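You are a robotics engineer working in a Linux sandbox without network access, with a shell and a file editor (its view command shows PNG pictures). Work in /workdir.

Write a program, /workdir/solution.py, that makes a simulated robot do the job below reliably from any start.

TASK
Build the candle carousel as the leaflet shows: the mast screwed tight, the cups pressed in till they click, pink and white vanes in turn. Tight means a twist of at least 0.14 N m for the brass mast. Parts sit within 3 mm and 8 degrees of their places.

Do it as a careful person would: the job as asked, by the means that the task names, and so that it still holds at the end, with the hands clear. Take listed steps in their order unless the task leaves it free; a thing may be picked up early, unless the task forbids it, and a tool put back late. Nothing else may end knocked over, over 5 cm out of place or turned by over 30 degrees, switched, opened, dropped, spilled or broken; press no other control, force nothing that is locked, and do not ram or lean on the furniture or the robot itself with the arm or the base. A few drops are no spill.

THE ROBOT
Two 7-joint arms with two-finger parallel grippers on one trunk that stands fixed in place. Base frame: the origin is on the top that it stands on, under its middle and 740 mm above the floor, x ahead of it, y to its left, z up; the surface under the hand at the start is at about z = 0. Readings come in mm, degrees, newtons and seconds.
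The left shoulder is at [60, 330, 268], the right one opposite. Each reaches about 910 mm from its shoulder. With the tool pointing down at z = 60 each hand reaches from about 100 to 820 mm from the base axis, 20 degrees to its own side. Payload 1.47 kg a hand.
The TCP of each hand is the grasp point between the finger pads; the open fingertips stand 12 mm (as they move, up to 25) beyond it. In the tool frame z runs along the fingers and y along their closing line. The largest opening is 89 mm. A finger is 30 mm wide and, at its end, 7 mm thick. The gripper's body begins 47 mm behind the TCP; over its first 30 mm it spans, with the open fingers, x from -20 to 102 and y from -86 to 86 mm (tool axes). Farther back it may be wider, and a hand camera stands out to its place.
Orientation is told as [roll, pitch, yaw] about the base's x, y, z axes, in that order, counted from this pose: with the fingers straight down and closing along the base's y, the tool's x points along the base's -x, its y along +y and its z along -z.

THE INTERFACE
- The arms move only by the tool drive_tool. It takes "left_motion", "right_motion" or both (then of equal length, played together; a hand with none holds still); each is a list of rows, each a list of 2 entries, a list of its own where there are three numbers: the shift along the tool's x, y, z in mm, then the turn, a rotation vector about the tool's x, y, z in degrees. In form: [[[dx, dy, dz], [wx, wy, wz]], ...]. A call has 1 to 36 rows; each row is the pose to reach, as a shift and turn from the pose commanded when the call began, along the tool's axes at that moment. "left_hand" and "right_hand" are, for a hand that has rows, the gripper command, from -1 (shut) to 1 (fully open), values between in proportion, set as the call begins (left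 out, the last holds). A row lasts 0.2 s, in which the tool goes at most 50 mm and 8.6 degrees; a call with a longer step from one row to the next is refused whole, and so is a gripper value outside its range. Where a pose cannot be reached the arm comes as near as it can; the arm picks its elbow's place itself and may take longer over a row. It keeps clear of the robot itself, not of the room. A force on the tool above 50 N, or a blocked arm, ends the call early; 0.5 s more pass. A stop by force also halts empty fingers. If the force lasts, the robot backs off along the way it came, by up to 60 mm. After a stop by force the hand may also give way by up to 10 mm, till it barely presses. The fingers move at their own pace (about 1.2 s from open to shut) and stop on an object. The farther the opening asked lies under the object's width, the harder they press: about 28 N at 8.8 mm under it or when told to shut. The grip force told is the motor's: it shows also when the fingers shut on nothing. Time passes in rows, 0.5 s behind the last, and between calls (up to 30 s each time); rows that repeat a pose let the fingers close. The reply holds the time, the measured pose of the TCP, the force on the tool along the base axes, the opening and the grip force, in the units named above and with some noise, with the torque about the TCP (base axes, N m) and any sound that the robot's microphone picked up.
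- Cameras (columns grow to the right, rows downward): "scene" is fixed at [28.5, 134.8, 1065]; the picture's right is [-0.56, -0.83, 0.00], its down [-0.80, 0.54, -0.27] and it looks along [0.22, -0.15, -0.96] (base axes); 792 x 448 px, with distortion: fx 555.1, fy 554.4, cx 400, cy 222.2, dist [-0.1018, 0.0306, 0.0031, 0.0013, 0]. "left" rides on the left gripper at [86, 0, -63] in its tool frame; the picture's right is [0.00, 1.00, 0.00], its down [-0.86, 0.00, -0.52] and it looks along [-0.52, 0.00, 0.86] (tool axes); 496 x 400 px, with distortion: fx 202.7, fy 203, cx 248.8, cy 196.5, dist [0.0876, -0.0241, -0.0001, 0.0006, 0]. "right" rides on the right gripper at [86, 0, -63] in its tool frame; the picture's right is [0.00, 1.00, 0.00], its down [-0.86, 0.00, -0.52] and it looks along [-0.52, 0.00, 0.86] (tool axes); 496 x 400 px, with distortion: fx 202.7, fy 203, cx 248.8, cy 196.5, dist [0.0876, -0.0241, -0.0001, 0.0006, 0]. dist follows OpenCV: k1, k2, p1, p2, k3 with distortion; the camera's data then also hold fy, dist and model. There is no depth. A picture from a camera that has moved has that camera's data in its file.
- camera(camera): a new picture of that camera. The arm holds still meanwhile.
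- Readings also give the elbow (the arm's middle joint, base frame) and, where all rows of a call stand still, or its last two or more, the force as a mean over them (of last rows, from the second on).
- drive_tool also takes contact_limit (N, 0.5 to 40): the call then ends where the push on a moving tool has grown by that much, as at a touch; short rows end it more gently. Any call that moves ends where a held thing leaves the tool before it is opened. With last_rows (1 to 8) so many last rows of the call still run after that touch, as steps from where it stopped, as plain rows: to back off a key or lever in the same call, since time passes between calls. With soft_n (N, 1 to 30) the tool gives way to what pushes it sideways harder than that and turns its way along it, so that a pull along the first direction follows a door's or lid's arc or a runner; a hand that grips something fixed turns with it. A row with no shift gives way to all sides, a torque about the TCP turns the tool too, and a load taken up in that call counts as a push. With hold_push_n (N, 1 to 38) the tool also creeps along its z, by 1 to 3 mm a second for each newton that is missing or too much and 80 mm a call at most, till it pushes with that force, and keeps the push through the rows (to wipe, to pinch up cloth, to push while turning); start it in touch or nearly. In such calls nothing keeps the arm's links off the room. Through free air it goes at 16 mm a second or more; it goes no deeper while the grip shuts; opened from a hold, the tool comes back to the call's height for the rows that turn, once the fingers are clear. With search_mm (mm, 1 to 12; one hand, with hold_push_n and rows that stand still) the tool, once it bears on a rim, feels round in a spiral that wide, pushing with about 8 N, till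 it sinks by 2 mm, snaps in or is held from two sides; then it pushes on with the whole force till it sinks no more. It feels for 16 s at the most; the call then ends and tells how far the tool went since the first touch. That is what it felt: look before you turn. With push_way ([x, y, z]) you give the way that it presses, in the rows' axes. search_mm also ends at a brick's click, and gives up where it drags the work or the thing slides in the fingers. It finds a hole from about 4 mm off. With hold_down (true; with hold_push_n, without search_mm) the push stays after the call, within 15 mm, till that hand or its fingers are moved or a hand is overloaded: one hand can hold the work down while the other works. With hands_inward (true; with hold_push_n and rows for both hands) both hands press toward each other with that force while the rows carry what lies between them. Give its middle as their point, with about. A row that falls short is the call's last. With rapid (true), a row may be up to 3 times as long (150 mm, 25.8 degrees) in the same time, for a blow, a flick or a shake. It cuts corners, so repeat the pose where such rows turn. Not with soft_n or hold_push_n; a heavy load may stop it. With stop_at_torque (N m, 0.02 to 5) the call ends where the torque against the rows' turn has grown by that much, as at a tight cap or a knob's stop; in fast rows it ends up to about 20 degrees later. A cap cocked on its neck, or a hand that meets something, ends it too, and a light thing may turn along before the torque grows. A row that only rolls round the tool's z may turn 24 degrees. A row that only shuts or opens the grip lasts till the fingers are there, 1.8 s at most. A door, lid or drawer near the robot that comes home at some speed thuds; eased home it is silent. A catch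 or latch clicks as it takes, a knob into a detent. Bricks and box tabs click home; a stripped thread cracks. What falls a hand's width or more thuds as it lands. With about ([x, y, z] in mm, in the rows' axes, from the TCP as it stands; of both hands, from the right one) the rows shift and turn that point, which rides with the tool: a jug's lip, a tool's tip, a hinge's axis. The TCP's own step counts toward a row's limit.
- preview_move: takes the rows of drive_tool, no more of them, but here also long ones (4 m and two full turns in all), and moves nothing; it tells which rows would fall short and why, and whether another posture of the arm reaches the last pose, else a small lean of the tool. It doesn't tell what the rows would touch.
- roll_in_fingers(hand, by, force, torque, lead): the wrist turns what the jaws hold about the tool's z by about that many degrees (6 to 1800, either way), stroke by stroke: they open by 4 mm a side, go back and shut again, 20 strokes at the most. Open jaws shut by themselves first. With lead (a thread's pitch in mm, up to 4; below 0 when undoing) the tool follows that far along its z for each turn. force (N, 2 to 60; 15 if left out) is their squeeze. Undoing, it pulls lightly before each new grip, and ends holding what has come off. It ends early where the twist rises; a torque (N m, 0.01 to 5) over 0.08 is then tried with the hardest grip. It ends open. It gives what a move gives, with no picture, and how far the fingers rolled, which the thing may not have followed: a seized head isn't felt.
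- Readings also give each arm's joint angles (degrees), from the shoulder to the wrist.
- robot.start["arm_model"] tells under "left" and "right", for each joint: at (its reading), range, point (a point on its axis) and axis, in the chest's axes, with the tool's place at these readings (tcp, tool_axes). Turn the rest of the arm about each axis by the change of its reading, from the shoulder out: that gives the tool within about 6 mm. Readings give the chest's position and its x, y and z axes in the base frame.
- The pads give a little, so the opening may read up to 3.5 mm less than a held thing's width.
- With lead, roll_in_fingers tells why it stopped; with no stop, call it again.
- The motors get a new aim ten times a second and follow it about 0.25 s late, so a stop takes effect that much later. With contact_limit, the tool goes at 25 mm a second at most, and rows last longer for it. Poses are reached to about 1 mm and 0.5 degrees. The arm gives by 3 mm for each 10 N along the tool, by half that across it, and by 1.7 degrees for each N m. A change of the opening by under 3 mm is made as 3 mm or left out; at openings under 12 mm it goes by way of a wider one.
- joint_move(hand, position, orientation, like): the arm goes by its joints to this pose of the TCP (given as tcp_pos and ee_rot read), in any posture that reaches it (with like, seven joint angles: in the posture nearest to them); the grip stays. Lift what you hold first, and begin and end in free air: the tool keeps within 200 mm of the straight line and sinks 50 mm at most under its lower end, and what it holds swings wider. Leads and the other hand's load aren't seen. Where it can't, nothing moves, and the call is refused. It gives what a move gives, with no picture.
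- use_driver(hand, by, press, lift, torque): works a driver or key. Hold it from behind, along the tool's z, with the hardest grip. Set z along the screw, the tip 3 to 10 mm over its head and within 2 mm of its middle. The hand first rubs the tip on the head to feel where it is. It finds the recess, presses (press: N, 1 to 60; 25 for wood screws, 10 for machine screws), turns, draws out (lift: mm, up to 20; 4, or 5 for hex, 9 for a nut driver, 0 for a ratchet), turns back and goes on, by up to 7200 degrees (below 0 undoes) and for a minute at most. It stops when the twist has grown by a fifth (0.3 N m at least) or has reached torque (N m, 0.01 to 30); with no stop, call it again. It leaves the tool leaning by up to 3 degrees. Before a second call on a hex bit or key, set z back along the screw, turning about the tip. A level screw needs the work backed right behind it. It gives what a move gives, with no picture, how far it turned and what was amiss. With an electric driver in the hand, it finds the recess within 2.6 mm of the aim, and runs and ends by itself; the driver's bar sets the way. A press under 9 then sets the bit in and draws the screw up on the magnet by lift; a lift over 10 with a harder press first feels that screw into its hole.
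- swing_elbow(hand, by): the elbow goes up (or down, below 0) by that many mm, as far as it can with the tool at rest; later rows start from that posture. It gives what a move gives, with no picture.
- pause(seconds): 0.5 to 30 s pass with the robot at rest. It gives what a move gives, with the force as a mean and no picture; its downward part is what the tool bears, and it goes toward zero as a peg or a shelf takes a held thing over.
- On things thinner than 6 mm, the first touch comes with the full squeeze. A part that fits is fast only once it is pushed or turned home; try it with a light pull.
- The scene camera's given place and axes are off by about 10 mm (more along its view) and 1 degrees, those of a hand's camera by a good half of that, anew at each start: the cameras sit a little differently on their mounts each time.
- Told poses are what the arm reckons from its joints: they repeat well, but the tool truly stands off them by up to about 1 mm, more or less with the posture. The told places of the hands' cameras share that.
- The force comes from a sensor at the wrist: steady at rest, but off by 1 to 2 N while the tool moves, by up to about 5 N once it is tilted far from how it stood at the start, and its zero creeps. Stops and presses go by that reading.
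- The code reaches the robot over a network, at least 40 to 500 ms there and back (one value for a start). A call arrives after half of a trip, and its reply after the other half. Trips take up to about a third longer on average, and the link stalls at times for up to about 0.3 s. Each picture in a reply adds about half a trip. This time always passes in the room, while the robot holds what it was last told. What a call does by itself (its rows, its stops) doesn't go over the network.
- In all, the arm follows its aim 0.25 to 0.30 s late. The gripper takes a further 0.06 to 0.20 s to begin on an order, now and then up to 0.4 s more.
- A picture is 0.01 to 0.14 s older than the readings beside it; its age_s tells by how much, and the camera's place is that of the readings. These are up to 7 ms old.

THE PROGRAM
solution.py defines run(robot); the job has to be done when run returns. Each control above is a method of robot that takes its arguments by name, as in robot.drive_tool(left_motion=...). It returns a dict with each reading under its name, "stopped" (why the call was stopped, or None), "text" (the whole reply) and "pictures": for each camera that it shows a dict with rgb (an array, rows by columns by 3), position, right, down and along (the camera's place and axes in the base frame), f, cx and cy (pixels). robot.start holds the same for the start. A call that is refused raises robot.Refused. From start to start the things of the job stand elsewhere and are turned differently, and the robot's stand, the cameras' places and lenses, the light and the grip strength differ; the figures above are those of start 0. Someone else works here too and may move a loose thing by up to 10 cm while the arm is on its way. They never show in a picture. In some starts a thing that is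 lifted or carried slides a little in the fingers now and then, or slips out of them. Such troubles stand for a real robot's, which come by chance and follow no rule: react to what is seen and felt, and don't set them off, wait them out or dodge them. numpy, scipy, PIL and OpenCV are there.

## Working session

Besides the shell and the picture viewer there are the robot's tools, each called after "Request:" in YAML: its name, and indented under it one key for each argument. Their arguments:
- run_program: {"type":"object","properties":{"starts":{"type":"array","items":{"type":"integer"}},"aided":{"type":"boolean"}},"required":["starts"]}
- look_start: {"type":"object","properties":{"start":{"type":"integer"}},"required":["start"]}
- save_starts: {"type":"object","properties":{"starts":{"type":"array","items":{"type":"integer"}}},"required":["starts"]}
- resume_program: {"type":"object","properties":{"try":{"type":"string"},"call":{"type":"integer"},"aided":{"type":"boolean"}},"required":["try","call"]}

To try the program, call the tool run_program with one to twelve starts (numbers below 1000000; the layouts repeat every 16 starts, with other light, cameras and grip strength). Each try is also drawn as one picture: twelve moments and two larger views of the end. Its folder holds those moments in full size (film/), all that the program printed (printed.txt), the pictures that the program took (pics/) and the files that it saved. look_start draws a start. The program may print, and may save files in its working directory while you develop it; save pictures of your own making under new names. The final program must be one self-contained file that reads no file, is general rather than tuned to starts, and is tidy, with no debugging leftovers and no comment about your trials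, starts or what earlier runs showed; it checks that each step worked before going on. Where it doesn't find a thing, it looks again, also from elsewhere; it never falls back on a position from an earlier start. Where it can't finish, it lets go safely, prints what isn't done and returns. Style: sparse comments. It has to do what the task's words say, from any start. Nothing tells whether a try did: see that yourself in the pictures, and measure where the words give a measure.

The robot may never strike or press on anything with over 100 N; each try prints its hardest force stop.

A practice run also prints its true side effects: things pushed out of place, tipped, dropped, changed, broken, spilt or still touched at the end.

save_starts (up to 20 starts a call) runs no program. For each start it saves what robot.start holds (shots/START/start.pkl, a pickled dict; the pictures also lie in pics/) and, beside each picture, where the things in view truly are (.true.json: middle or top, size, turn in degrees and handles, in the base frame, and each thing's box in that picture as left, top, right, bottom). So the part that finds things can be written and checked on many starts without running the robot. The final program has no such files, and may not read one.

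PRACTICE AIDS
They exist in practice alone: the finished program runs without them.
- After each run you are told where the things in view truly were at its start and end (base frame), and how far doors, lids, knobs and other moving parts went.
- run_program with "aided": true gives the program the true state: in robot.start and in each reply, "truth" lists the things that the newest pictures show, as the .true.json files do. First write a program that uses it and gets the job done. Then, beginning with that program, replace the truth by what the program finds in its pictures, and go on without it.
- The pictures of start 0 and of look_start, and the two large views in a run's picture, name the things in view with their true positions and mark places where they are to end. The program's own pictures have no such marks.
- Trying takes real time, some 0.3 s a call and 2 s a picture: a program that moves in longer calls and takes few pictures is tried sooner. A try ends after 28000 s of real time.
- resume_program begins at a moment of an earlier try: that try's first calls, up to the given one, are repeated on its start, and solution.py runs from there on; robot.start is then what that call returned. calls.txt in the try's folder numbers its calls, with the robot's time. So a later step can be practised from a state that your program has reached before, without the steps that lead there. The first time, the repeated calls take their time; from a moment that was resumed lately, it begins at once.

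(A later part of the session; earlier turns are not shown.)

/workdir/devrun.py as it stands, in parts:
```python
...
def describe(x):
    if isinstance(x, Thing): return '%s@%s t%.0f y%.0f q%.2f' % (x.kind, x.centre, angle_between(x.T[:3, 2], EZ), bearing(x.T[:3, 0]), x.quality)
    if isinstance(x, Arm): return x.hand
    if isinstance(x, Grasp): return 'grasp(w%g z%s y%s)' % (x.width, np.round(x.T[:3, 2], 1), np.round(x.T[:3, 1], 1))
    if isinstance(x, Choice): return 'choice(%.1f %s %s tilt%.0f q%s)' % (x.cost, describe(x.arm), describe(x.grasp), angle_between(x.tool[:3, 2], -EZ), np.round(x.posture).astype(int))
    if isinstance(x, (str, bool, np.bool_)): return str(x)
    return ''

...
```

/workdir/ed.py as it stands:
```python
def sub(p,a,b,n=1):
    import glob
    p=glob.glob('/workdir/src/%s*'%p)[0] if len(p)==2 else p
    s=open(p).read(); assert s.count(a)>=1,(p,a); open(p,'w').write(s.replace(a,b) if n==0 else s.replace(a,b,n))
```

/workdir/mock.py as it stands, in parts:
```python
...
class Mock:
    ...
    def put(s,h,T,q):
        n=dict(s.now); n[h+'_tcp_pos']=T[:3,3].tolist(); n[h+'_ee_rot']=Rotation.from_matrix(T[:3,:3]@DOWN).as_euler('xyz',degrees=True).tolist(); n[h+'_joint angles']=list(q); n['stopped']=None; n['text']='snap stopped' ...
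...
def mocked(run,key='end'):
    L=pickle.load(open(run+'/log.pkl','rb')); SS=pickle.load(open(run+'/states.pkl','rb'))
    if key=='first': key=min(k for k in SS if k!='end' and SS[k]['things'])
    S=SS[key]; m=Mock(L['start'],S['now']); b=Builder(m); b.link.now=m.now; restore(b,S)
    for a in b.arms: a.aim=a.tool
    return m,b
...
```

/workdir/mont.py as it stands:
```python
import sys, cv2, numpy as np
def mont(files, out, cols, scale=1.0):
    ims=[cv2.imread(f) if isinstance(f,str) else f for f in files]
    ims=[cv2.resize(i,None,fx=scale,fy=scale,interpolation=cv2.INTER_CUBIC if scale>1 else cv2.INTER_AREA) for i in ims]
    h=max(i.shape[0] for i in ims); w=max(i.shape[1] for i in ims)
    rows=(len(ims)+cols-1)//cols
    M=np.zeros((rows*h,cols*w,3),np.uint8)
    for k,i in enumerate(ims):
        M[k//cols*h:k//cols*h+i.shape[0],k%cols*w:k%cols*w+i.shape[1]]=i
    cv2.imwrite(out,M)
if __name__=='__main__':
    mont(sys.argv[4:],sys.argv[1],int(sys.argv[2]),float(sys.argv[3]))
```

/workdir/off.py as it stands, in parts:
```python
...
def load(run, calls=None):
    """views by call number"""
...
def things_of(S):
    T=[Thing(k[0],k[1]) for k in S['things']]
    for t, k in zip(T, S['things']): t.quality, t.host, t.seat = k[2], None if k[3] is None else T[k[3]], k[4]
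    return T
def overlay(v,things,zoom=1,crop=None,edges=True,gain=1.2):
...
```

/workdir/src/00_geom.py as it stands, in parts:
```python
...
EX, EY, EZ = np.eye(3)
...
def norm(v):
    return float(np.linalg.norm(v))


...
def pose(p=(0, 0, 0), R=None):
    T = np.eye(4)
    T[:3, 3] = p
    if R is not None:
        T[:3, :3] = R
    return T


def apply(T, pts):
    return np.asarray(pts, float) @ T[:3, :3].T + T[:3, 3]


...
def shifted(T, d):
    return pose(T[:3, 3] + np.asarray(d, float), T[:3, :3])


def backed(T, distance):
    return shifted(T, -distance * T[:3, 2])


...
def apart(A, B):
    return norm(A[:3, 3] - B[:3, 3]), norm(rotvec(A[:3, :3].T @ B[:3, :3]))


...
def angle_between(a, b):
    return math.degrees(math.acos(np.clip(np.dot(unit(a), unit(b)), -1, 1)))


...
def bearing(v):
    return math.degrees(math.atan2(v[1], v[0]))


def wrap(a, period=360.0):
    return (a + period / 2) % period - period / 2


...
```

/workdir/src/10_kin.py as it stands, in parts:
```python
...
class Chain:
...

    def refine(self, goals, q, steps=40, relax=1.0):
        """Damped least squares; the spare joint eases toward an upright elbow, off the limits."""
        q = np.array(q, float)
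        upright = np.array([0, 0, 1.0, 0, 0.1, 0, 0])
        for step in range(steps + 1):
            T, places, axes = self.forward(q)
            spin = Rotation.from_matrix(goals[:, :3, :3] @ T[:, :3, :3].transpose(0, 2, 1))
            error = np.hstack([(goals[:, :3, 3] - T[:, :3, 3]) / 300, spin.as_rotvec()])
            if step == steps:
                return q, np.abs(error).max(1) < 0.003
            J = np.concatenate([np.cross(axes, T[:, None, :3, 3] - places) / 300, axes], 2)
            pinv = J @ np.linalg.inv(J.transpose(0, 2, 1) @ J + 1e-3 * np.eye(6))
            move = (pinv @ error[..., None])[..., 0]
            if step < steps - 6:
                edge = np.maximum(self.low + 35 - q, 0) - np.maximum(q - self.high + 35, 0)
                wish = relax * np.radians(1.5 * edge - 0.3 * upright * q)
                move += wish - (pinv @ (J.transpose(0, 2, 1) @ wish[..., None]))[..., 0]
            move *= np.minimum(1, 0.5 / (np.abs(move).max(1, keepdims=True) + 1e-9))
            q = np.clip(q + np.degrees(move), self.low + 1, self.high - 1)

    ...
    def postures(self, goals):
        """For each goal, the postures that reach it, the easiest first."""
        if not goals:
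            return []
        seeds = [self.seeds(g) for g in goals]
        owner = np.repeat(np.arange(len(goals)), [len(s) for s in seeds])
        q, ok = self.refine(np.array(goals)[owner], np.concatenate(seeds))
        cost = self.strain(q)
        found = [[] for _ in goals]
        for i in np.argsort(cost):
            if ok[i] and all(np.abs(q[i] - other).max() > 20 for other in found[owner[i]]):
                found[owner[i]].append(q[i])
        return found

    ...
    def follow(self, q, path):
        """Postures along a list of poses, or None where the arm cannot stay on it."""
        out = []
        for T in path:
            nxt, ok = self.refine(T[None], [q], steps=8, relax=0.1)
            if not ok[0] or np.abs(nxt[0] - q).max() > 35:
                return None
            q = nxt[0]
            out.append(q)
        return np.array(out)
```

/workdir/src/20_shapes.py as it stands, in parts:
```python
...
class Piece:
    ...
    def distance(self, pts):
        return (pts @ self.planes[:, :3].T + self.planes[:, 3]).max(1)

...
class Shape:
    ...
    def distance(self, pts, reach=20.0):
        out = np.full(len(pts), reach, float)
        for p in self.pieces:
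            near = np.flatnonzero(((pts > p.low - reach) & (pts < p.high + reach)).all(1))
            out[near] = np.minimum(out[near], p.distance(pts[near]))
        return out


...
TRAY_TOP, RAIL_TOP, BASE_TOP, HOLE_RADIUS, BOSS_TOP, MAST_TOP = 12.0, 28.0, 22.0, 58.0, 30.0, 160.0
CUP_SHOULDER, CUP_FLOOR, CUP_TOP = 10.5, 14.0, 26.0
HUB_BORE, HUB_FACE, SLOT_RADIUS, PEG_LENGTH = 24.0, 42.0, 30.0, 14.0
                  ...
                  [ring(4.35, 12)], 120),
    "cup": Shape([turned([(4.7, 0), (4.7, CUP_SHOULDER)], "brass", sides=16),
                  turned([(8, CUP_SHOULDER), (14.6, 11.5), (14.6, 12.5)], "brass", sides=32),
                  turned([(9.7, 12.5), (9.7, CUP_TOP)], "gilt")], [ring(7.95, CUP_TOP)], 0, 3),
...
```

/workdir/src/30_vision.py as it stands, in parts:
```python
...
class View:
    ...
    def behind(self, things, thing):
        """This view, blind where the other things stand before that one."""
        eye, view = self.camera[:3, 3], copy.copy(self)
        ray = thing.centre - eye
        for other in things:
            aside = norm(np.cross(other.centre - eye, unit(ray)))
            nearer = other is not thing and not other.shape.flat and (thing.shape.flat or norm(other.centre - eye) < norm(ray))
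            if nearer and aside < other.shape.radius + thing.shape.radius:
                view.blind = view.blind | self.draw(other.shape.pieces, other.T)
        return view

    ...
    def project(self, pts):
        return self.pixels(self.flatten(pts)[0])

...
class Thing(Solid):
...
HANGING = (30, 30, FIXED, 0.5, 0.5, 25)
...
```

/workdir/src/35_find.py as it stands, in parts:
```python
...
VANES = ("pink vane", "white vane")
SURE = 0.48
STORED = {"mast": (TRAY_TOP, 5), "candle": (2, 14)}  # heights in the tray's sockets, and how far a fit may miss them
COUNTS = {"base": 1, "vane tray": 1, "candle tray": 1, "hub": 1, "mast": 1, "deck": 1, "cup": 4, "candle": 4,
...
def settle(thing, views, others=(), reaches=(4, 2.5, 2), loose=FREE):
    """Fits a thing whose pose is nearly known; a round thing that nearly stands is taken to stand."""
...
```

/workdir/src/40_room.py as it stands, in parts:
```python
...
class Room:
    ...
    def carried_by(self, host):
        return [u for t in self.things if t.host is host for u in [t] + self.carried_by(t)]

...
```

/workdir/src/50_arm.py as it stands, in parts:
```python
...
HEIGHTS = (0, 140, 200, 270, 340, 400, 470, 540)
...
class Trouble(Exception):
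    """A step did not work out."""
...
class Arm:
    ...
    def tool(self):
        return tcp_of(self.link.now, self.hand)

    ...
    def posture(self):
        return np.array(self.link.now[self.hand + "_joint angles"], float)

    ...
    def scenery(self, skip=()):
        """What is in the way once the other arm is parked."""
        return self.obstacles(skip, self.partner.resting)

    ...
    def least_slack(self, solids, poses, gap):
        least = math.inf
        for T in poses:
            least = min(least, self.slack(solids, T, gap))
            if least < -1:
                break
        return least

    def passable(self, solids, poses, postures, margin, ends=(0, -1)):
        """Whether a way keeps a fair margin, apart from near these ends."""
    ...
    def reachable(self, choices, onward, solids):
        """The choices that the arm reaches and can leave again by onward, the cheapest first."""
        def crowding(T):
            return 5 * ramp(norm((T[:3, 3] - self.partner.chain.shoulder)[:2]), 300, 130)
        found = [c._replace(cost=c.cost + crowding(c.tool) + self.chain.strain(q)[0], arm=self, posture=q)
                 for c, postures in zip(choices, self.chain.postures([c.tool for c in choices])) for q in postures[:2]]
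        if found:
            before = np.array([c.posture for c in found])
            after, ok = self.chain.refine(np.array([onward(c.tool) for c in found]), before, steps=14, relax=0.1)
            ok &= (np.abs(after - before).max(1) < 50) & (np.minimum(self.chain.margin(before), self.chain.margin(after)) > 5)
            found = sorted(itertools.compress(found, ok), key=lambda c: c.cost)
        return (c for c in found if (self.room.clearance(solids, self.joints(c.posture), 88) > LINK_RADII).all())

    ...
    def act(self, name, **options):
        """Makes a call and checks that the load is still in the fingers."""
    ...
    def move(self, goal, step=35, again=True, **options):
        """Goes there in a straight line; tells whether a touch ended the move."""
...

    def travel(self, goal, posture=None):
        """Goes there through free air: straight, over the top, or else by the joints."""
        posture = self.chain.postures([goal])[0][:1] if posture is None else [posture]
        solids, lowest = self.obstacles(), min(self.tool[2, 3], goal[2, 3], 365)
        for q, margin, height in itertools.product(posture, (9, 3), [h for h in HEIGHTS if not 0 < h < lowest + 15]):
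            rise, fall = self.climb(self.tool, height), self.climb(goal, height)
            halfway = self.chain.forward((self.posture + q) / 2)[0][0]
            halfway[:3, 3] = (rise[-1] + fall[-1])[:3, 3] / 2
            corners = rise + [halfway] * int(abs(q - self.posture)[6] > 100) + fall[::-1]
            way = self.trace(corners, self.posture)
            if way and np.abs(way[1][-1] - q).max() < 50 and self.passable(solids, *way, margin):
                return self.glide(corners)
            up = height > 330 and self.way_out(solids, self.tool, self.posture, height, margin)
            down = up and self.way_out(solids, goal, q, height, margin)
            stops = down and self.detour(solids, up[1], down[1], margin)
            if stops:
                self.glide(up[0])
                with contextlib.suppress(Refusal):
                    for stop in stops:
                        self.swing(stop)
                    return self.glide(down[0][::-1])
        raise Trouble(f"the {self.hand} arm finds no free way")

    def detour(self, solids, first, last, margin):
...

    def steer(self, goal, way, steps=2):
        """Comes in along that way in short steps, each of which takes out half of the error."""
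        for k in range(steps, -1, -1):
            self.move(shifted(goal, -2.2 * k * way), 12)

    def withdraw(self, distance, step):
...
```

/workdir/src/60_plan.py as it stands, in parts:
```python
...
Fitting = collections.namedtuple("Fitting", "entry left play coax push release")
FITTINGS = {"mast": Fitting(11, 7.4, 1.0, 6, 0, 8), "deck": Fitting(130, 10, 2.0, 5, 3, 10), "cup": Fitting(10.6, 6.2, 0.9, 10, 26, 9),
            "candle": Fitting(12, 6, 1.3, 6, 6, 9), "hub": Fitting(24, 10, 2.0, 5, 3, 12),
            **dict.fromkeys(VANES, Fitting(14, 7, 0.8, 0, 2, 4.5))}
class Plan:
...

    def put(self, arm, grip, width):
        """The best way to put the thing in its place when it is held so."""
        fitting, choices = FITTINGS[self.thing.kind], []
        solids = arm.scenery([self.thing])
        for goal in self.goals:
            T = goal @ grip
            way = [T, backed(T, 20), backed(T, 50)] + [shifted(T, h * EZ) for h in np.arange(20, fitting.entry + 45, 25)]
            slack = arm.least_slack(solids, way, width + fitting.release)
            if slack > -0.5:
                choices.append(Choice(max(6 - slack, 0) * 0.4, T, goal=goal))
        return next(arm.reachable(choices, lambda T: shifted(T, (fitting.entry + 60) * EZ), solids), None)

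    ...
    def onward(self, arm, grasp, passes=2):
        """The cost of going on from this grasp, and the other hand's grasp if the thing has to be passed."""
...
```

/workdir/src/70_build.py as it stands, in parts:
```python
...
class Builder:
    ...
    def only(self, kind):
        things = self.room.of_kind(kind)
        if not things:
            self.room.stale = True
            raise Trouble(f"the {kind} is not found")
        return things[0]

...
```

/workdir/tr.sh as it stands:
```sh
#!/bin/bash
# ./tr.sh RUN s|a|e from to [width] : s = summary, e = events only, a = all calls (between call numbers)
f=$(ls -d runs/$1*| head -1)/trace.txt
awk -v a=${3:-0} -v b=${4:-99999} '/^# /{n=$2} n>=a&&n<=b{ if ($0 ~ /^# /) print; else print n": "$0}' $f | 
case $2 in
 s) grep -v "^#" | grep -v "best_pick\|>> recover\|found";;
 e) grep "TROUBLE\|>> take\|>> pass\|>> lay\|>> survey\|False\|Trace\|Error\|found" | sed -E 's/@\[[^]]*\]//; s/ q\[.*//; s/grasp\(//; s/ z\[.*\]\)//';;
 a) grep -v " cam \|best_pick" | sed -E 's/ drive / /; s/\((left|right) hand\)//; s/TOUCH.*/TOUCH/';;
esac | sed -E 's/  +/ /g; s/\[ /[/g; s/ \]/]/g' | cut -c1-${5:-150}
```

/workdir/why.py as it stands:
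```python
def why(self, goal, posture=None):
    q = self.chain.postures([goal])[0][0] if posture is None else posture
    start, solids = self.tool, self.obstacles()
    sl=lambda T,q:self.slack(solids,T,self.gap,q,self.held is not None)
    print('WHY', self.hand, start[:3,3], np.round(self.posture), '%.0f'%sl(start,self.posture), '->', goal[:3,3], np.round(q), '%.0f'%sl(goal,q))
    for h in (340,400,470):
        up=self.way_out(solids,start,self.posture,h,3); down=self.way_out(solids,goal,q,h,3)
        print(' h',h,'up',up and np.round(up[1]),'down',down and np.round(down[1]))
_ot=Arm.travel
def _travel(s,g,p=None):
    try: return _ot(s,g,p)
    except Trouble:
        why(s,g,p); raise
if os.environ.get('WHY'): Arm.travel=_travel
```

```bash
cd /workdir && cat mock.py; cat ed.py; ./tr.sh 037_start7 e | sed -n 1,200p | cut -c1-110 | tail -42
```

```text
exec(open('off.py').read())
CFG={}
exec(open('devrun.py').read())
class Fake:
    def behind(self,*a): return self
class Mock:
    class Refused(Exception): pass
    def __init__(s,start,now):
        s.start=start; s.now={**start,**now}; s.ch={h:Chain(start,h) for h in HANDS}; s.width=24; s.t=0; s.swings=0
    def put(s,h,T,q):
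        n=dict(s.now); n[h+'_tcp_pos']=T[:3,3].tolist(); n[h+'_ee_rot']=Rotation.from_matrix(T[:3,:3]@DOWN).as_euler('xyz',degrees=True).tolist(); n[h+'_joint angles']=list(q); n['stopped']=None; n['text']='snap stopped'; s.now=n
    def drive_tool(s,**k):
        h='left' if 'left_motion' in k else 'right'; A=tcp_of(s.now,h); q=np.array(s.now[h+'_joint angles'])
        rows=k[h+'_motion']; assert len(rows)<=36
        if 'stop_at_torque' in k: s.put(h,A,q); s.now['stopped']='torque grew'; return s.now
        if 'contact_limit' in k and k['contact_limit']==3 and rows[-1][0][2]>0 and 0: pass
        P=[A@nudge(np.concatenate(r)) for r in rows]
        for a,b in zip([A]+P,P): d,w=apart(a,b); assert d<=50 and w<=8.6,(d,w)
        Q=s.ch[h].follow(q,[T for a,b in zip([A]+P,P) for T in line(a,b,14,5)])
        if Q is None: print('MOCK cannot follow',h,q.round(),P[-1][:3,3]); s.put(h,A,q); return s.now
        s.put(h,P[-1],Q[-1]); s.t+=len(rows)*.2+1
        if h+'_hand' in k: s.now[h+'_finger_gap']=s.width if k[h+'_hand']==-1 else (k[h+'_hand']+1)*44.4
        return s.now
    def joint_move(s,hand,position,orientation,like):
        s.swings+=1; s.put(hand,pose(position,Rotation.from_euler('xyz',orientation,degrees=True).as_matrix()@DOWN),like); return s.now
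    def roll_in_fingers(s,**k): return s.now
def mocked(run,key='end'):
    L=pickle.load(open(run+'/log.pkl','rb')); SS=pickle.load(open(run+'/states.pkl','rb'))
    if key=='first': key=min(k for k in SS if k!='end' and SS[k]['things'])
    S=SS[key]; m=Mock(L['start'],S['now']); b=Builder(m); b.link.now=m.now; restore(b,S)
    for a in b.arms: a.aim=a.tool
    return m,b
exec(open('why.py').read())
if __name__=='__main__' and len(sys.argv)>1:
    runs=[glob.glob('runs/'+r+'*')[0] for r in sys.argv[1].split(',')]
    MB=[mocked(r,'first') for r in runs]
    Arm.look=lambda s:Fake(); Builder.track=lambda *a:True; Builder.study_grip=lambda *a:None; Builder.verify=lambda *a:None
    misfit=lambda *a:0; fit=lambda *a,**k:None
    oc=Builder.close
    def close(s,arm,thing,g): s.link.robot.width=g.width; oc(s,arm,thing,g); s.link.robot.width=24
    Builder.close=close
    out=[]
    ot=Builder.take
    def take(s,t,p,v): out.append('%s:%s%g/t%.0f/c%.0f'%(t.kind[:3],p.arm.hand[0].upper(),p.grasp.width,angle_between(p.tool[:3,2],-EZ),p.cost)); ot(s,t,p,v)
    Builder.take=take
    op=Builder.pass_over
    def po(s,g,p,sec): out[-1]+='>%g'%sec.width; return op(s,g,p,sec)
    Builder.pass_over=po
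    opu=Builder.put
    def pu(s,a,c):
        if a.held.kind in VANES: out[-1]+='(%s)'%('hub' if a.grip[0,0]<0 else 'out')
        opu(s,a,c)
    Builder.put=pu
    for r,(m,b) in zip(runs,MB):
        out.clear(); t0=time.time()
        try:
            while b.steps_left(): b.steps_left()[0][1]()
        except Trouble as e:
            out.append('TROUBLE %s [%s]'%(e,'>'.join(f.name for f in traceback.extract_tb(e.__traceback__)[1:])))
        print(r[5:],'%.0fs sw%d'%(time.time()-t0,m.swings),' '.join(out),flush=True)
def sub(p,a,b,n=1):
    import glob
    p=glob.glob('/workdir/src/%s*'%p)[0] if len(p)==2 else p
    s=open(p).read(); assert s.count(a)>=1,(p,a); open(p,'w').write(s.replace(a,b) if n==0 else s.replace(a,b,n))
1449: >> take pink vane t73 y-8 q0.83 choice(18.5 left w2 tilt47
1463: >> pass_over left w12
1540: >> take white vane t74 y53 q0.80 choice(23.7 left w12 tilt2
1558: >> pass_over left w2
1577: >> pass_over right w12
1598: track hub t2 y19 q0.41 False TRUE [0. -1. 0.3] t2 y-42
1610: track hub t2 y19 q0.41 False TRUE [1.4 -0. 0.3] t2 y-42
1610: !! TROUBLE in put the carousel is not where it was
1610: >> lay_down left
1617: !! TROUBLE in step the white vane has to be taken afresh
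1618: >> survey
1655: found base:0.81 mast:0.81 deck:0.51 cup:0.62 cup:0.71 hub:0.48 cup:0.69 cup:0.76 cand:0.75 cand:0.72 can
1660: >> take white vane t90 y44 q0.84 choice(12.3 left w2 tilt30
1678: >> pass_over left w12
1709: track hub t2 y19 q0.48 False TRUE [0.1 -0.8 0.3] t2 y-42
1719: track hub t2 y19 q0.48 False TRUE [0.2 -1.2 0.3] t2 y-42
1719: !! TROUBLE in put the carousel is not where it was
1719: >> lay_down right
1726: >> survey
1761: found base:0.83 mast:0.81 deck:0.51 cup:0.62 cup:0.71 hub:0.53 cup:0.69 cup:0.76 cand:0.75 cand:0.72 can
1767: >> take white vane t90 y-11 q0.85 choice(13.1 right w12 tilt9
1779: >> pass_over right w12
1796: >> lay_down left
1800: !! TROUBLE in step the white vane has to be taken afresh
1804: >> survey
1834: found base:0.79 mast:0.81 deck:0.51 cup:0.62 cup:0.71 hub:0.55 cup:0.69 cup:0.76 cand:0.75 cand:0.72 can
1839: >> take white vane t73 y-11 q0.85 choice(18.4 left w2 tilt47
1842: !! TROUBLE in take the left arm fell short
1852: >> take white vane t73 y-11 q0.87 choice(18.7 left w12 tilt2
1863: >> pass_over left w12
1892: track hub t2 y17 q0.38 False TRUE [-0. -0.6 0.3] t2 y-42
1900: track hub t2 y17 q0.38 False TRUE [0.5 -1. 0.3] t2 y-42
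1900: !! TROUBLE in put the carousel is not where it was
1900: >> lay_down right
1907: >> survey
1950: found base:0.83 mast:0.81 deck:0.51 cup:0.62 cup:0.71 hub:0.50 cup:0.69 cup:0.76 cand:0.75 cand:0.72 can
1958: >> take white vane t90 y-6 q0.84 choice(13.8 right w2 tilt31
1969: >> pass_over right w12
1996: track hub t2 y18 q0.50 False TRUE [0.1 -0.9 0.3] t2 y-42
2006: track hub t2 y18 q0.50 False TRUE [0.8 -0.1 0.3] t2 y-42
2006: !! TROUBLE in put the carousel is not where it was
2006: >> lay_down left
```

```bash
cd /workdir && cat > t51.py <<'E'
exec(open('mock.py').read().split("if __name__")[0])
np.set_printoptions(precision=1)
for key,g in ((1148,(0.3,0,1.4)),(1779,(0,0,0))):
    m,b=mocked('runs/037_start7',key); giver=[a for a in b.arms if a.held][0]; taker=giver.partner
    plan=b.plan(giver.held); cost,second=plan.onward(giver,giver.grasp); print(cost,describe(second), second.T[:3,3])
    taker.held,taker.grasp=giver.held,second; giver.held=None
    for grip in (second.T, second.T@pose(g), second.T@pose((0,0,2)), second.T@pose((1,0,0)), second.T@pose((-1,0,0))):
        fitting=FITTINGS[taker.held.kind]; solids=taker.scenery([taker.held]); out=[]
        for goal in plan.goals:
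            T = goal @ grip
            way = [T, backed(T, 20), backed(T, 50)] + [shifted(T, h * EZ) for h in np.arange(20, fitting.entry + 45, 25)]
            out.append(round(taker.least_slack(solids, way, 12 + fitting.release),1))
        print(out, describe(plan.put(taker,grip,12)))
E
python t51.py; ./tr.sh 037_start7 s 1779 1800 170;  ./tr.sh 037_start7 s 1290 1312 170
```

```text
11.476606159006513 grasp(w12 z[-0. -0. -1.] y[0. 1. 0.]) [-1.5  0.  40.4]
[np.float64(0.2)] choice(4.5 left  tilt0 q[  41   11   15  101   -3   68 -159])
[np.float64(-0.9)] 
[np.float64(-0.6)] 
[np.float64(0.2)] choice(4.5 left  tilt0 q[  42   11   14  102   -3   68 -159])
[np.float64(0.3)] choice(4.4 left  tilt0 q[  41   11   15  101   -3   68 -159])
8.534647815134482 grasp(w12 z[-0. -0. -1.] y[0. 1. 0.]) [-1.5  0.  37.9]
[np.float64(-0.3)] choice(2.5 left  tilt0 q[ 56   1   0 114   0  65  15])
[np.float64(-0.3)] choice(2.5 left  tilt0 q[ 56   1   0 114   0  65  15])
[np.float64(-0.4)] choice(2.5 left  tilt0 q[ 56   1   0 115   0  65  15])
[np.float64(-1.2)] 
[np.float64(0.5)] choice(2.2 left  tilt0 q[ 56   1   0 115   0  65  15])
1779: grip [-0.6 0. 0.1] [0. 0.4 -0.] chg 0.1/0.0 q0.78 TRUE [-0.7 -0.9 -0.1] t90 y-11
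1779: >> pass_over right grasp(w12 z[-0. -0. -1.] y[0. 1. 0.])
1781: grip [-0.9 -0. -0.1] [0. 0.4 -0.] chg 0.4/0.0 q0.53 TRUE [0.1 -0.8 -0.7] t46 y30
1795: grip [0.3 0.1 -0.] [0.1 -0.3 0.1] chg 0.5/0.2 q0.00 TRUE [0.1 -1.6 -1.2] t46 y30
1796: >> lay_down left
1800: !! TROUBLE in step the white vane has to be taken afresh
1291: grip [3.2 -0. -2.] [-0. 1.1 0.] chg 3.9/4.4 q0.57 TRUE [0.9 2.3 -0.] t50 y179
1307: grip [-0.2 -0.3 1.1] [0.1 -0. 0.1] chg 0.6/0.2 q0.51 TRUE [0.6 1. -0.6] t50 y179
1311: >> lay_down right
```

```bash
cd /workdir && cat > t51.py <<'E'
exec(open('mock.py').read().split("if __name__")[0])
np.set_printoptions(precision=1)
for key in (1148,1779):
    m,b=mocked('runs/037_start7',key); giver=[a for a in b.arms if a.held][0]; taker=giver.partner
    plan=b.plan(giver.held); hub=b.only('hub'); print(key,[ (round(bearing(t.seat[:3,0])),t.kind[0]) for t in b.room.carried_by(hub)], [round(bearing((inv(hub.T)@g)[:3,0])) for g in plan.goals], angle_between(hub.T[:3,2],EZ))
    for g in [g for g in plan.grasps if g.final][:7]:
        T=plan.goals[0]@g.T; r=[]
        for gap in (12,16):
          pts,need=taker.cloud(gap); P=apply(T,pts)
          for s in b.room.things:
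            if s is giver.held: continue
            for k,pc in enumerate(s.shape.pieces):
                d=pc.distance(apply(inv(s.T),P))-need
                if d.min()<2: r.append('g%d %s%d %.1f %s'%(gap,s.kind[:3],k,d.min(),pts[d.argmin()]))
        print(describe(g),g.T[:3,3],r)
E
python t51.py
```

```text
1148 [(60, 'p'), (180, 'p'), (0, 'w'), (-120, 'w')] [-60] 1.1591187335826736
grasp(w12 z[-0. -0. -1.] y[0. 1. 0.]) [-1.5  0.  37.9] ['g12 whi0 0.7 [ 8.5 20.  16.9]', 'g12 whi0 0.4 [  8.5 -20.   16.9]', 'g16 whi0 -0.3 [ 8.5 22.  17. ]', 'g16 whi0 -0.6 [  8.5 -22.   17. ]']
grasp(w12 z[-0. -0. -1.] y[0. 1. 0.]) [-1.5  0.  40.4] ['g12 whi0 0.9 [ 8.5 20.  16.9]', 'g12 whi0 0.4 [  8.5 -20.   16.9]', 'g16 whi0 0.8 [11.1 15.7 25. ]', 'g16 whi0 0.2 [  8.5 -22.   17. ]']
grasp(w12 z[ 0.3 -0.  -1. ] y[0. 1. 0.]) [-9.1  0.  36.7] ['g12 whi0 -1.1 [ 8.5 20.  16.9]', 'g12 whi0 -1.3 [  8.5 -20.   16.9]', 'g16 whi0 -2.0 [ 8.5 22.  17. ]', 'g16 whi0 -2.3 [  8.5 -22.   17. ]']
grasp(w12 z[-0.3 -0.  -1. ] y[0. 1. 0.]) [ 4.2  0.  38.8] ['g12 whi0 1.8 [ 11.1 -13.7  19.3]', 'g16 whi0 1.2 [11.1 15.7 19.4]', 'g16 whi0 0.7 [ 11.1 -15.7  19.4]']
grasp(w12 z[-0. -0. -1.] y[ 0. -1.  0.]) [-1.5  0.  37.9] ['g12 whi0 0.7 [ -8.5 -20.   16.9]', 'g12 whi0 0.4 [-8.5 20.  16.9]', 'g16 whi0 -0.3 [ -8.5 -22.   17. ]', 'g16 whi0 -0.6 [-8.5 22.  17. ]']
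grasp(w12 z[ 0.5 -0.  -0.9] y[0. 1. 0.]) [-13.8   0.   35.8] ['g12 hub2 1.0 [15.3  6.   6.3]', 'g12 whi0 -1.7 [ 8.5 20.  16.9]', 'g12 whi0 -1.9 [  8.5 -20.   16.9]', 'g16 whi0 -2.6 [ 8.5 22.  17. ]', 'g16 whi0 -2.9 [  8.5 -22.   17. ]']
grasp(w12 z[-0. -0. -1.] y[ 0. -1.  0.]) [-1.5  0.  40.4] ['g12 whi0 0.9 [ -8.5 -20.   16.9]', 'g12 whi0 0.4 [-8.5 20.  16.9]', 'g16 whi0 0.9 [ -8.5 -22.   17. ]', 'g16 whi0 0.2 [-8.5 22.  17. ]']
1779 [(60, 'p'), (180, 'p'), (0, 'w'), (-120, 'w'), (-60, 'p')] [120] 2.000638285532869
grasp(w12 z[-0. -0. -1.] y[0. 1. 0.]) [-1.5  0.  37.9] ['g12 pin0 1.1 [  8.5 -20.   16.9]', 'g12 pin0 0.7 [ 8.5 20.  16.9]', 'g16 pin0 0.1 [  8.5 -22.   17. ]', 'g16 pin0 -0.3 [ 8.5 22.  17. ]']
grasp(w12 z[-0. -0. -1.] y[0. 1. 0.]) [-1.5  0.  40.4] ['g12 pin0 1.2 [  8.5 -20.   16.9]', 'g12 pin0 0.7 [ 8.5 20.  16.9]', 'g16 pin0 0.7 [ 11.1 -15.7  25. ]', 'g16 pin0 0.3 [ 8.5 22.  17. ]']
grasp(w12 z[ 0.3 -0.  -1. ] y[0. 1. 0.]) [-9.1  0.  36.7] ['g12 pin0 -0.8 [  8.5 -20.   16.9]', 'g12 pin0 -1.1 [ 8.5 20.  16.9]', 'g16 pin0 -1.7 [  8.5 -22.   17. ]', 'g16 pin0 -2.1 [ 8.5 22.  17. ]']
grasp(w12 z[-0.3 -0.  -1. ] y[0. 1. 0.]) [ 4.2  0.  38.8] ['g12 pin0 1.8 [11.1 13.7 19.3]', 'g16 pin0 1.2 [ 11.1 -15.7  23.1]', 'g16 pin0 0.5 [11.1 15.7 23.1]']
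grasp(w12 z[-0. -0. -1.] y[ 0. -1.  0.]) [-1.5  0.  37.9] ['g12 pin0 1.1 [-8.5 20.  16.9]', 'g12 pin0 0.7 [ -8.5 -20.   16.9]', 'g16 pin0 0.1 [-8.5 22.  17. ]', 'g16 pin0 -0.3 [ -8.5 -22.   17. ]']
grasp(w12 z[ 0.5 -0.  -0.9] y[0. 1. 0.]) [-13.8   0.   35.8] ['g12 hub2 1.4 [15.3 -6.   6.3]', 'g12 pin0 -1.4 [  8.5 -20.   16.9]', 'g12 pin0 -1.7 [ 8.5 20.  16.9]', 'g16 pin0 -2.4 [  8.5 -22.   17. ]', 'g16 pin0 -2.7 [ 8.5 22.  17. ]']
grasp(w12 z[-0. -0. -1.] y[ 0. -1.  0.]) [-1.5  0.  40.4] ['g12 pin0 1.2 [-8.5 20.  16.9]', 'g12 pin0 0.7 [ -8.5 -20.   16.9]', 'g16 pin0 1.1 [-8.5 22.  17. ]', 'g16 pin0 0.3 [ -8.5 -22.   17. ]']
```

```bash
cd /workdir && ./tr.sh 037_start2 s 325 420 150 | grep -v "track base" | head -24; ./tr.sh 037_start2 a 368 402 190 | grep "^#" | tail -22
```

```text
343: grip [-2.6 0.4 -8.1] [-0.2 0.1 0.1] chg 8.3/0.3 q0.61 TRUE [-4.3 4.9 3.1] t41 y-112
347: >> put left choice(0.0 left tilt0 q[-19 -19 0 149 0 50 -119])
349: grip [-2.5 0.4 -7.5] [-0.2 0.1 0.1] chg 0.6/0.0 q0.69 TRUE [0.4 3.3 6.4] t6 y-140
351: grip [7.7 0.4 -5.1] [-0.2 -6.2 0.1] chg 10.5/6.3 q0.83 TRUE [-0.9 -1.4 4.] t6 y-140
357: sink mast aim [-0. -0.] at [2. 0.2 0.8] IN cam [-1. -0.]
357: >> run_down left
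367: in_place mast [0.1 -0.1 3.4] [0. -0. -0.] True
367: ==== step at call 367 tighten the mast cpu 139
367: >> tighten
367: >> twist
367: >> reach_mast 
395: ==== step at call 395 mount a deck cpu 140
401: ==== step at call 401 mount a deck cpu 141
401: >> survey
# 381 L 3 left_ha=-1.0 t755 [384.9 450.5 52.4] [0 -38 -99] F [-2.8 0.7 0.3] g 23.7
# 382 L 6 hold_pu=10 t757 [384.9 450.5 52.4] [0 -38 -99] F [-4.4 -0.5 8.9] g 23.7
# 383 L 30 hold_pu=10 stop_at=0.22 t764 [389. 448.6 52.1] [0 -38 -129] F [-4.1 1.6 8.5] g 23.7
# 384 L 2 left_ha=-0.1 t766 [389. 448.6 52.1] [0 -38 -129] F [-0.4 0.6 0.] g 40.0
# 385 L 7 contact=5 t767 [389.6 449.6 50.] [0 -38 -122] F [-0.6 1. 1.6] g 40.3 stopped in row 4 : TOUCH
# 386 L 3 left_ha=-1.0 t769 [389.2 450.4 51.1] [0 -38 -122] F [-2.7 1.8 3.1] g 24.0
# 387 L 6 hold_pu=10 t771 [389.2 450.4 51.1] [0 -38 -122] F [-4.3 0.5 9.5] g 24.0
# 388 L 30 hold_pu=10 stop_at=0.22 t783 [392.8 446.4 51.] [0 -38 -151] F [-3.7 0.6 9.3] g 24.0
# 389 L 2 left_ha=-0.1 t785 [392.7 446.5 51.] [0 -38 -151] F [-0.4 0.4 0.2] g 40.3
# 390 L 12 contact=5 t786 [393.1 446.5 50.] [0 -38 -149] F [-0.3 0.1 0.2] g 40.3 stopped in row 2 : TOUCH
# 391 L 3 left_ha=-1.0 t788 [393.5 447. 51.] [0 -38 -149] F [-0.7 2. 2.7] g 24.0
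# 392 L 6 hold_pu=10 t790 [393.5 447. 51.] [0 -38 -149] F [-2.3 2. 8.7] g 24.0
# 393 L 30 hold_pu=10 stop_at=0.22 t797 [394.9 442.8 51.2] [0 -38 -173] F [-0.9 0.6 0.6] g 24.0 stopped in row 25 : the torque grew by the amount
# 394 L 2 left_ha=-0.1 t799 [394.9 442.8 51.1] [0 -38 -172] F [-0.4 0.6 0.1] g 40.3
# 395 L 7 t801 [440.5 448.8 110.2] [0 -38 -172] F [-0.4 0.2 0.1] g 40.3
# 396 L 8 contact=12 t804 [458.8 451.1 133.8] [0 -38 -172] F [-0.4 0.2 0.] g 40.3
# 397 L 8 contact=12 t806 [476. 453.3 158.4] [0 -38 -172] F [-0.3 0.5 0.2] g 40.3
# 398 L 8 contact=12 t808 [494.4 455.1 181.6] [0 -38 -172] F [-0.4 0.4 0.1] g 40.3
# 399 L 8 contact=12 t810 [512.3 458.3 205.9] [0 -38 -172] F [-0.5 0.4 0.] g 40.3
# 400 L 8 contact=12 t813 [531.3 460.6 229.7] [0 -38 -172] F [-0.5 0.6 0.] g 40.3
# 401 L 7 contact=12 t815 [548.4 462.2 253.7] [0 -38 -172] F [-0.4 0.4 0.3] g 40.3
# 402 L 2 left_ha=1.0 t817 [548.9 462.7 253.7] [0 -37 -173] F [-0.9 0.3 0.2] g 88.8
```

```bash
cd /workdir && ./tr.sh 037_start2 a 355 381 200 | grep "^#" | grep -v "joint" | cut -c1-200| sed -n '1,6p;14,30p'; python - <<'E'
import pickle, numpy as np
L=pickle.load(open('runs/037_start2/log.pkl','rb'))['log']
last=None
for n,(name,kw,r) in enumerate(L[355:700],356):
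    for u in r.get('truth') or []:
        if 'mast' in u['name']:
            s=(u['centre'],u['tilt'],u['yaw'])
            if s!=last: print(n,u['name'],s)
            last=s
E
```

```text
# 355 L 2 t697 [381.7 434.5 167.5] [0 -6 81] F [-0.4 0.2 0.1] g 8.0
# 356 L 2 t698 [382. 433.4 164.9] [0 -6 80] F [-0.4 0.4 0.2] g 8.0
# 357 L 14 contact=3 t701 [383. 435.3 150.6] [0 -6 80] F [0.1 1.8 0.2] g 8.0 stopped in row 13 : TOUCH
# 358 L roll_ 0 by=1800 force=12 torque=0.04 lead=1.0 t713 [382.5 435.8 150.2] [1 -6 72] F [-0.3 0.3 0.1] g 14.1 fingers rolled: 1.0 strokes: 2 stopped: the twist at the wrist rose to the torque asked
# 359 L 6 t714 [382.3 434.4 169.8] [1 -6 72] F [-0.3 0.2 0.] g 14.1
# 360 L 4 t716 [381.4 430.3 200.] [1 -6 72] F [-0.4 0.3 0.] g 14.1
# 371 L 3 t733 [389.5 482.8 98.4] [0 -38 -99] F [-0.3 0.2 0.2] g 40.0
# 372 L 2 t734 [390. 482. 97.5] [0 -38 -99] F [-0.5 0.7 0.1] g 40.0
# 373 L 2 t735 [389.4 480.6 95.6] [0 -38 -99] F [-0.3 0.4 0.1] g 40.0
# 374 L 12 contact=5 t738 [384.8 450.7 55.6] [0 -38 -99] F [-0.4 0.2 0.2] g 40.0
# 375 L 2 contact=5 t739 [384.8 450.8 55.7] [0 -38 -99] F [-0.2 0.2 0.2] g 40.0
# 376 L 3 left_ha=-1.0 t741 [384.6 449.9 56.4] [0 -38 -100] F [-1.3 0.3 0.2] g 23.7
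# 377 L 6 hold_pu=10 t743 [384.6 449.9 56.3] [0 -38 -100] F [-3.7 -1. 9.3] g 23.7
# 378 L 30 hold_pu=10 stop_at=0.22 t750 [388.6 448.3 56.2] [0 -38 -129] F [-3.1 -1.1 9.] g 23.7
# 379 L 2 left_ha=-0.1 t751 [388.6 448.3 56.2] [0 -38 -129] F [-0.4 0.3 0.2] g 40.3
# 380 L 7 contact=5 t754 [385.6 450.2 52.3] [0 -38 -100] F [-0.4 0.3 0.2] g 40.3
# 381 L 3 left_ha=-1.0 t755 [384.9 450.5 52.4] [0 -38 -99] F [-2.8 0.7 0.3] g 23.7
356 brass mast ([383.0, 439.0, 121.0], 0, -140.0)
357 brass mast ([384.0, 441.0, 107.0], 0, -141.0)
358 brass mast ([383.0, 442.0, 106.0], 0, -151.0)
378 brass mast ([383.0, 442.0, 106.0], 0, -179.0)
381 brass mast ([384.0, 442.0, 106.0], 0, -179.0)
383 brass mast ([384.0, 442.0, 106.0], 0, 152.0)
388 brass mast ([384.0, 442.0, 106.0], 0, 123.0)
391 brass mast ([384.0, 441.0, 106.0], 0, 123.0)
392 brass mast ([384.0, 442.0, 106.0], 0, 123.0)
393 brass mast ([384.0, 441.0, 106.0], 0, 100.0)
637 brass mast ([351.0, 408.0, 106.0], 0, 117.0)
```

```bash
cd /workdir && grep -H "roll_" runs/0{2[5-9],3}*/trace.txt | sed -E 's/runs.//; s/.trace.txt//; s/by=1800 force=12 //; s/the twist at the wrist rose to the torque asked/ROSE/; s/ +/ /g' | cut -c1-210 | tail -22; python - <<'E'
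import pickle, numpy as np
L=pickle.load(open('runs/037_start2/log.pkl','rb'))['log']
r=L[357][2]; print({k:v for k,v in r.items() if not k.startswith(('left','right','chest','truth'))})
E
```

```text
033_start0:# 69 L roll_ 0 torque=0.04 lead=1.0 t205 [320.5 77.5 147.2] [ 0 0 -4] F [-0.8 0.2 0.1] g 14.0 fingers rolled: 1040.0 strokes: 7
033_start0:# 70 L roll_ 0 torque=0.04 lead=1.0 t267 [321.3 79.9 145.1] [ 0 0 108] F [-0.6 0. 0.1] g 14.0 fingers rolled: 456.0 strokes: 8 stopped: ROSE for
033_start1:# 65 R roll_ 0 torque=0.04 lead=1.0 t193 [333.5 61.2 146.1] [ 0 0 76] F [0.1 0. 0.1] g 14.4 fingers rolled: 690.0 strokes: 9
033_start1:# 66 R roll_ 0 torque=0.04 lead=1.0 t252 [334.3 61.2 143.9] [ 0 0 138] F [ 0.3 -0.1 0.1] g 14.1 fingers rolled: 420.0 strokes: 8
033_start1:# 67 R roll_ 0 torque=0.04 lead=1.0 t290 [333.9 59.8 142.1] [ 0 0 -123] F [0.1 0. 0.3] g 14.1 fingers rolled: 322.0 strokes: 4 stopped: ROSE for
037_start2:# 71 L roll_ 0 torque=0.04 lead=1.0 t144 [383.6 445.1 152.2] [ 0 0 81] F [0. 0.2 0.2] g 0.0 fingers rolled: 1.0 strokes: 1 stopped: the grip shut on nothing
037_start2:# 358 L roll_ 0 torque=0.04 lead=1.0 t713 [382.5 435.8 150.2] [ 1 -6 72] F [-0.3 0.3 0.1] g 14.1 fingers rolled: 1.0 strokes: 2 stopped: ROSE for
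037_start4:# 83 L roll_ 0 torque=0.04 lead=1.0 t240 [355.2 -54.1 145.1] [ 0 0 -30] F [ 0.4 -0.1 -0.1] g 14.0 head pan, tilt: [-15.9, 64.4] fingers rolled: 690.0 strokes: 9
037_start4:# 84 L roll_ 0 torque=0.04 lead=1.0 t306 [354.8 -55.8 144.6] [ 0 0 75] F [ 0.6 -0.1 0.2] g 14.0 head pan, tilt: [-15.9, 64.4] fingers rolled: 675.0 strokes: 7
037_start4:# 85 L roll_ 0 torque=0.04 lead=1.0 t322 [354.8 -55.8 144.2] [ 0 0 -12] F [ 0.5 -0.1 0.1] g 14.0 head pan, tilt: [-15.9, 64.4] fingers rolled: 63.0 strokes: 3 stopped: ROSE for
037_start6:# 68 L roll_ 0 torque=0.04 lead=1.0 t137 [361.3 32.6 148.2] [ 0 0 114] F [0.2 0.1 0. ] g 14.0 fingers rolled: 24.0 strokes: 2 stopped: ROSE for
037_start6:# 131 L roll_ 0 torque=0.04 lead=1.0 t339 [359.7 32.3 141.8] [ 0 0 -13] F [ 0. 0.2 -0.1] g 14.0 fingers rolled: 991.0 strokes: 8
037_start6:# 132 L roll_ 0 torque=0.04 lead=1.0 t384 [359. 32.5 140.3] [ 0 0 172] F [ 0.1 -0.2 0.1] g 14.0 fingers rolled: 207.0 strokes: 6 stopped: ROSE for
037_start7:# 68 L roll_ 0 torque=0.04 lead=1.0 t178 [347.9 -88. 146.5] [ 0 0 73] F [0. 0.1 0.2] g 13.9 fingers rolled: 412.0 strokes: 5 stopped: ROSE for
037_start7:# 129 L roll_ 0 torque=0.04 lead=1.0 t404 [343.7 -81.3 142.9] [ 0 1 -35] F [-0.1 0. 0.1] g 13.9 fingers rolled: 761.0 strokes: 8
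037_start7:# 130 L roll_ 0 torque=0.04 lead=1.0 t428 [343.8 -81.3 142.1] [ 0 -1 94] F [-0.1 0.2 0.3] g 13.9 fingers rolled: 51.0 strokes: 3 stopped: ROSE for
{'stopped': 'the twist at the wrist rose to the torque asked for', 'time_s': 712.6, 'fingers rolled': 1.0, 'strokes': 2, 'pictures': {}}
```

```bash
cd /workdir && cp -r src src_037 && python - <<'E'
from ed import sub
# kinematics: the robot follows a path with the least joint motion
sub('10','''    def refine(self, goals, q, steps=40, relax=1.0):
        """Damped least squares; the spare joint eases toward an upright elbow, off the limits."""''','''    def refine(self, goals, q, steps=40, relax=False):
        """Damped least squares; with relax the spare joint eases toward an upright elbow, off the limits."""''')
sub('10','''            if step < steps - 6:''','''            if relax and step < steps - 6:''')
sub('10','''wish = relax * np.radians(''','''wish = np.radians(''')
sub('10','''np.concatenate(seeds))''','''np.concatenate(seeds), relax=True)''')
sub('10','''steps=8, relax=0.1)''','''steps=5)''')
sub('10','''"""Postures along a list of poses, or None where the arm cannot stay on it."""''','''"""Postures along a list of poses, with the least joint motion; None where the arm cannot stay on it."""''')
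sub('50','''before, steps=14, relax=0.1)''','''before, steps=12)''')
sub('50','''            if least < -1:''','''            if least < -3:''')
sub('50','''    def travel(self, goal, posture=None):''','''    def travel(self, goal, posture=None, again=True):''')
sub('50','''        posture = self.chain.postures([goal])[0][:1] if posture is None else [posture]
''','''        postures = self.chain.postures([goal])[0][:1] if posture is None else [posture]
''')
sub('50','''        for q, margin, height in itertools.product(posture, (9, 3), [h for h in HEIGHTS if not 0 < h < lowest + 15]):
''','''        heights = [h for h in HEIGHTS if not 0 < h < lowest + 15]
        for q, (margin, leeway), height in itertools.product(postures, ((9, 28), (3, 45)), heights):
''')
sub('50','''.max() < 50 and self.passable(solids, *way, margin):''','''.max() < leeway and self.passable(solids, *way, margin):''')
sub('50','''        raise Trouble(f"the {self.hand} arm finds no free way")
''','''        if again and abs(self.posture[2]) > 40:
            self.act("swing_elbow", hand=self.hand, by=150)
            return self.travel(goal, posture, False)
        raise Trouble(f"the {self.hand} arm finds no free way")
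''')
sub('50','''    def steer(self, goal, way, steps=2):
        """Comes in along that way in short steps, each of which takes out half of the error."""
        for k in range(steps, -1, -1):
            self.move(shifted(goal, -2.2 * k * way), 12)
''','''    def steer(self, goal, way, steps=2):
        """Comes in along that way in short steps, each of which takes out half of the error; tells of a touch."""
        return any(self.move(shifted(goal, -2.2 * k * way), 12, contact_limit=5) for k in range(steps, -1, -1))
''')
# geometry
sub('20','''CUP_SHOULDER, CUP_FLOOR, CUP_TOP = 10.5, 14.0, 26.0''','''CUP_STEM, CUP_FLOOR, CUP_TOP = 9.0, 12.5, 26.0''')
sub('20','''(4.7, CUP_SHOULDER)]''','''(4.7, 10.5)]''')
sub('20','''(8, CUP_SHOULDER)''','''(8, 10.5)''')
sub('70','CUP_SHOULDER','CUP_STEM')
sub('60','Fitting(10.6, 6.2,','Fitting(9.1, 5.4,')
sub('60','Fitting(12, 6,','Fitting(13.5, 6.7,')
sub('35','"candle": (2, 14)','"candle": (2.5, 14)')
sub('60','''    def put(self, arm, grip, width):''','''    def put(self, arm, grip, width, need=-0.5):''')
sub('60','''            if slack > -0.5:''','''            if slack > need:''')
sub('30','''            nearer = other is not thing and not other.shape.flat and (thing.shape.flat or norm(other.centre - eye) < norm(ray))
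            if nearer and aside''','''            nearer = thing.shape.flat or norm(other.centre - eye) < norm(ray) or other.host is thing and other.kind in VANES
            if nearer and other is not thing and not other.shape.flat and aside''')
E
grep -n "behind" src/*.py; cat off.py; cat t46.py | head -20
```

```text
src/30_vision.py:100:    def behind(self, things, thing):
src/35_find.py:131:    views = [v.behind(others, thing) for v in views]
src/70_build.py:187:        if misfit(thing, [view.behind(self.room.things, thing)]) > 0.6:
import glob as _g
for _f in sorted(_g.glob('/workdir/src/*.py')): exec(compile(open(_f).read(),_f,'exec'))
import pickle,time,glob,sys,json
from mont import mont
np.set_printoptions(suppress=True,precision=2,linewidth=170)
def load(run, calls=None):
    """views by call number"""
    run=glob.glob('/workdir/runs/'+run+'*')[0]
    L=pickle.load(open(run+'/log.pkl','rb')); SS=pickle.load(open(run+'/states.pkl','rb')); now=L['start']; out={}
    eyes={h:Eye() for h in HANDS}
    for h,k in zip(HANDS,SS['end']['arms']): eyes[h].fix,eyes[h].cast=k[:2]
    files=iter([x for x in sorted(glob.glob(run+'/pics/*.png'),key=lambda x:int(x.split('/')[-1].split('_')[0])) if 'scene' not in x and '/000_' not in x])
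    first=L.get('first',0)
    for k,(n,kw,r) in enumerate(L['log'],first+1):
        if 'left_tcp_pos' in r: now=r
        if n=='camera':
            h=kw['camera']; f=next(files)
            if calls is None or k in calls:
                v=View({**r['pictures'][h],'rgb':cv2.imread(f)[...,::-1]},eyes[h],tcp_of(now,h),now[h+'_finger_gap']); v.hand=h; v.now=now; v.call=k; v.truth=r.get('truth'); out[k]=v
    return SS,out
def things_of(S):
    T=[Thing(k[0],k[1]) for k in S['things']]
    for t, k in zip(T, S['things']): t.quality, t.host, t.seat = k[2], None if k[3] is None else T[k[3]], k[4]
    return T
def overlay(v,things,zoom=1,crop=None,edges=True,gain=1.2):
    im=(255*(v.rgb[...,::-1]/255.)**(1/gain)).astype(np.uint8)
    o=np.zeros(2)
    if crop is not None:
        c=v.project(crop[0]); r=crop[1]; o=np.clip(np.round(c-r),0,v.size-2*r).astype(int); im=im[o[1]:o[1]+2*r,o[0]:o[0]+2*r]
    im=cv2.resize(im,None,fx=zoom,fy=zoom,interpolation=cv2.INTER_CUBIC)
    for t in things:
        p,n,c=outline(v,t.shape,t.T)
        if len(p)==0: continue
        for u in v.project(apply(t.T,p)):
            u=(u-o+.5)*zoom-.5
            if abs(u).max()<5000: cv2.circle(im,(int(round(u[0])),int(round(u[1]))),0 if zoom<3 else 1,(255,0,0),-1)
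    return im
def wire(v,pieces,T,im,col=(0,0,255)):
    for p in pieces:
        c,_=cv2.findContours(v.draw([p],T),cv2.RETR_LIST,cv2.CHAIN_APPROX_NONE); cv2.drawContours(im,c,-1,col,1)
    return im
PAL=dict(mat=(0,90,0),white=(255,255,255),pink=(255,100,255),red=(0,0,255),brass=(0,220,255),wood=(90,160,220),walnut=(30,50,110),green=(0,255,0))
def classes(v):
    im=np.zeros(v.rgb.shape,np.uint8)+60
    for k,c in PAL.items(): im[v.score(k)>127]=c
    im[v.blind>0]=(120,0,0); return im
exec(open('off.py').read())
# crops round the TCP:  run calls [radius zoom ahead]
run=sys.argv[1]; calls=[int(c) for c in sys.argv[2].split(',')]; r,z,ahead=[int(a) for a in (sys.argv[3:]+[60,3,35][len(sys.argv)-3:])]
SS,V=load(run,calls); ims=[]
for k in calls:
    if k in V:
        im=overlay(V[k],[],z,(apply(V[k].tool,[0,0,ahead]),r)); cv2.putText(im,str(k),(5,20),0,.7,(0,255,255),2); ims.append(im)
n=min(len(ims),1500//ims[0].shape[1])
while len(ims)%n: ims.append(ims[0]*0)
cv2.imwrite('v/a.png',np.vstack([np.hstack(ims[i:i+n]) for i in range(0,len(ims),n)]))
```

```bash
cd /workdir && cat > t52.py <<'E'
exec(open('off.py').read())
SS,V=load('037_start7',[1598,1709,1892,1996,1597,1708,1891,1995])
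ims=[]
for k,v in V.items():
    key=max(x for x in SS if x!='end' and x<k); T=things_of(SS[key]); hub=[t for t in T if t.kind=='hub'][0]
    a=[x for x in SS[key]['arms'] if x[4]][0]; T[a[4]].T=v.tool@inv(a[6])
    tr=[u for u in v.truth if 'hub' in u['name']][0]
    t=Thing('hub',hub.T); others=[u for u in T if u is not hub]
    before=hub.T; settle(hub,[v],others,(9,5,3,2),HANGING)
    print(k,hub.quality,np.array(tr['centre'])-hub.centre,tr['yaw'],wrap(bearing(hub.T[:3,0])-tr['yaw'],60),apart(before,hub.T))
    w=v.behind(others,hub); im=overlay(v,[hub],3,(hub.centre,80)); 
    o=np.clip(np.round(v.project(hub.centre)-80),0,v.size-160).astype(int); m=cv2.resize(w.blind[o[1]:o[1]+160,o[0]:o[0]+160],None,fx=3,fy=3,interpolation=0)>0
    im[m]=im[m]*0.75; ims.append(im)
cv2.imwrite('v/a.png',np.hstack(ims[:3]))
E
python t52.py
```

```text
1598 0.44605818206849446 [ 0.22 -0.54  0.25] -42.0 0.7359186393579904 (0.567690570046712, 0.3984961220249877)
1709 0.500275363603213 [ 0.22 -0.96  0.25] -42.0 -0.3053011832835182 (0.13294892410986106, 0.8927750502522598)
1892 0.5196148616076292 [-0.42 -0.79  0.25] -42.0 0.3628254130680091 (0.376669992408234, 0.16983456606793682)
1996 0.47904399593380176 [ 0.16 -0.17  0.25] -42.0 0.2612725064840049 (0.7618406582573073, 0.1991292397271484)
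```

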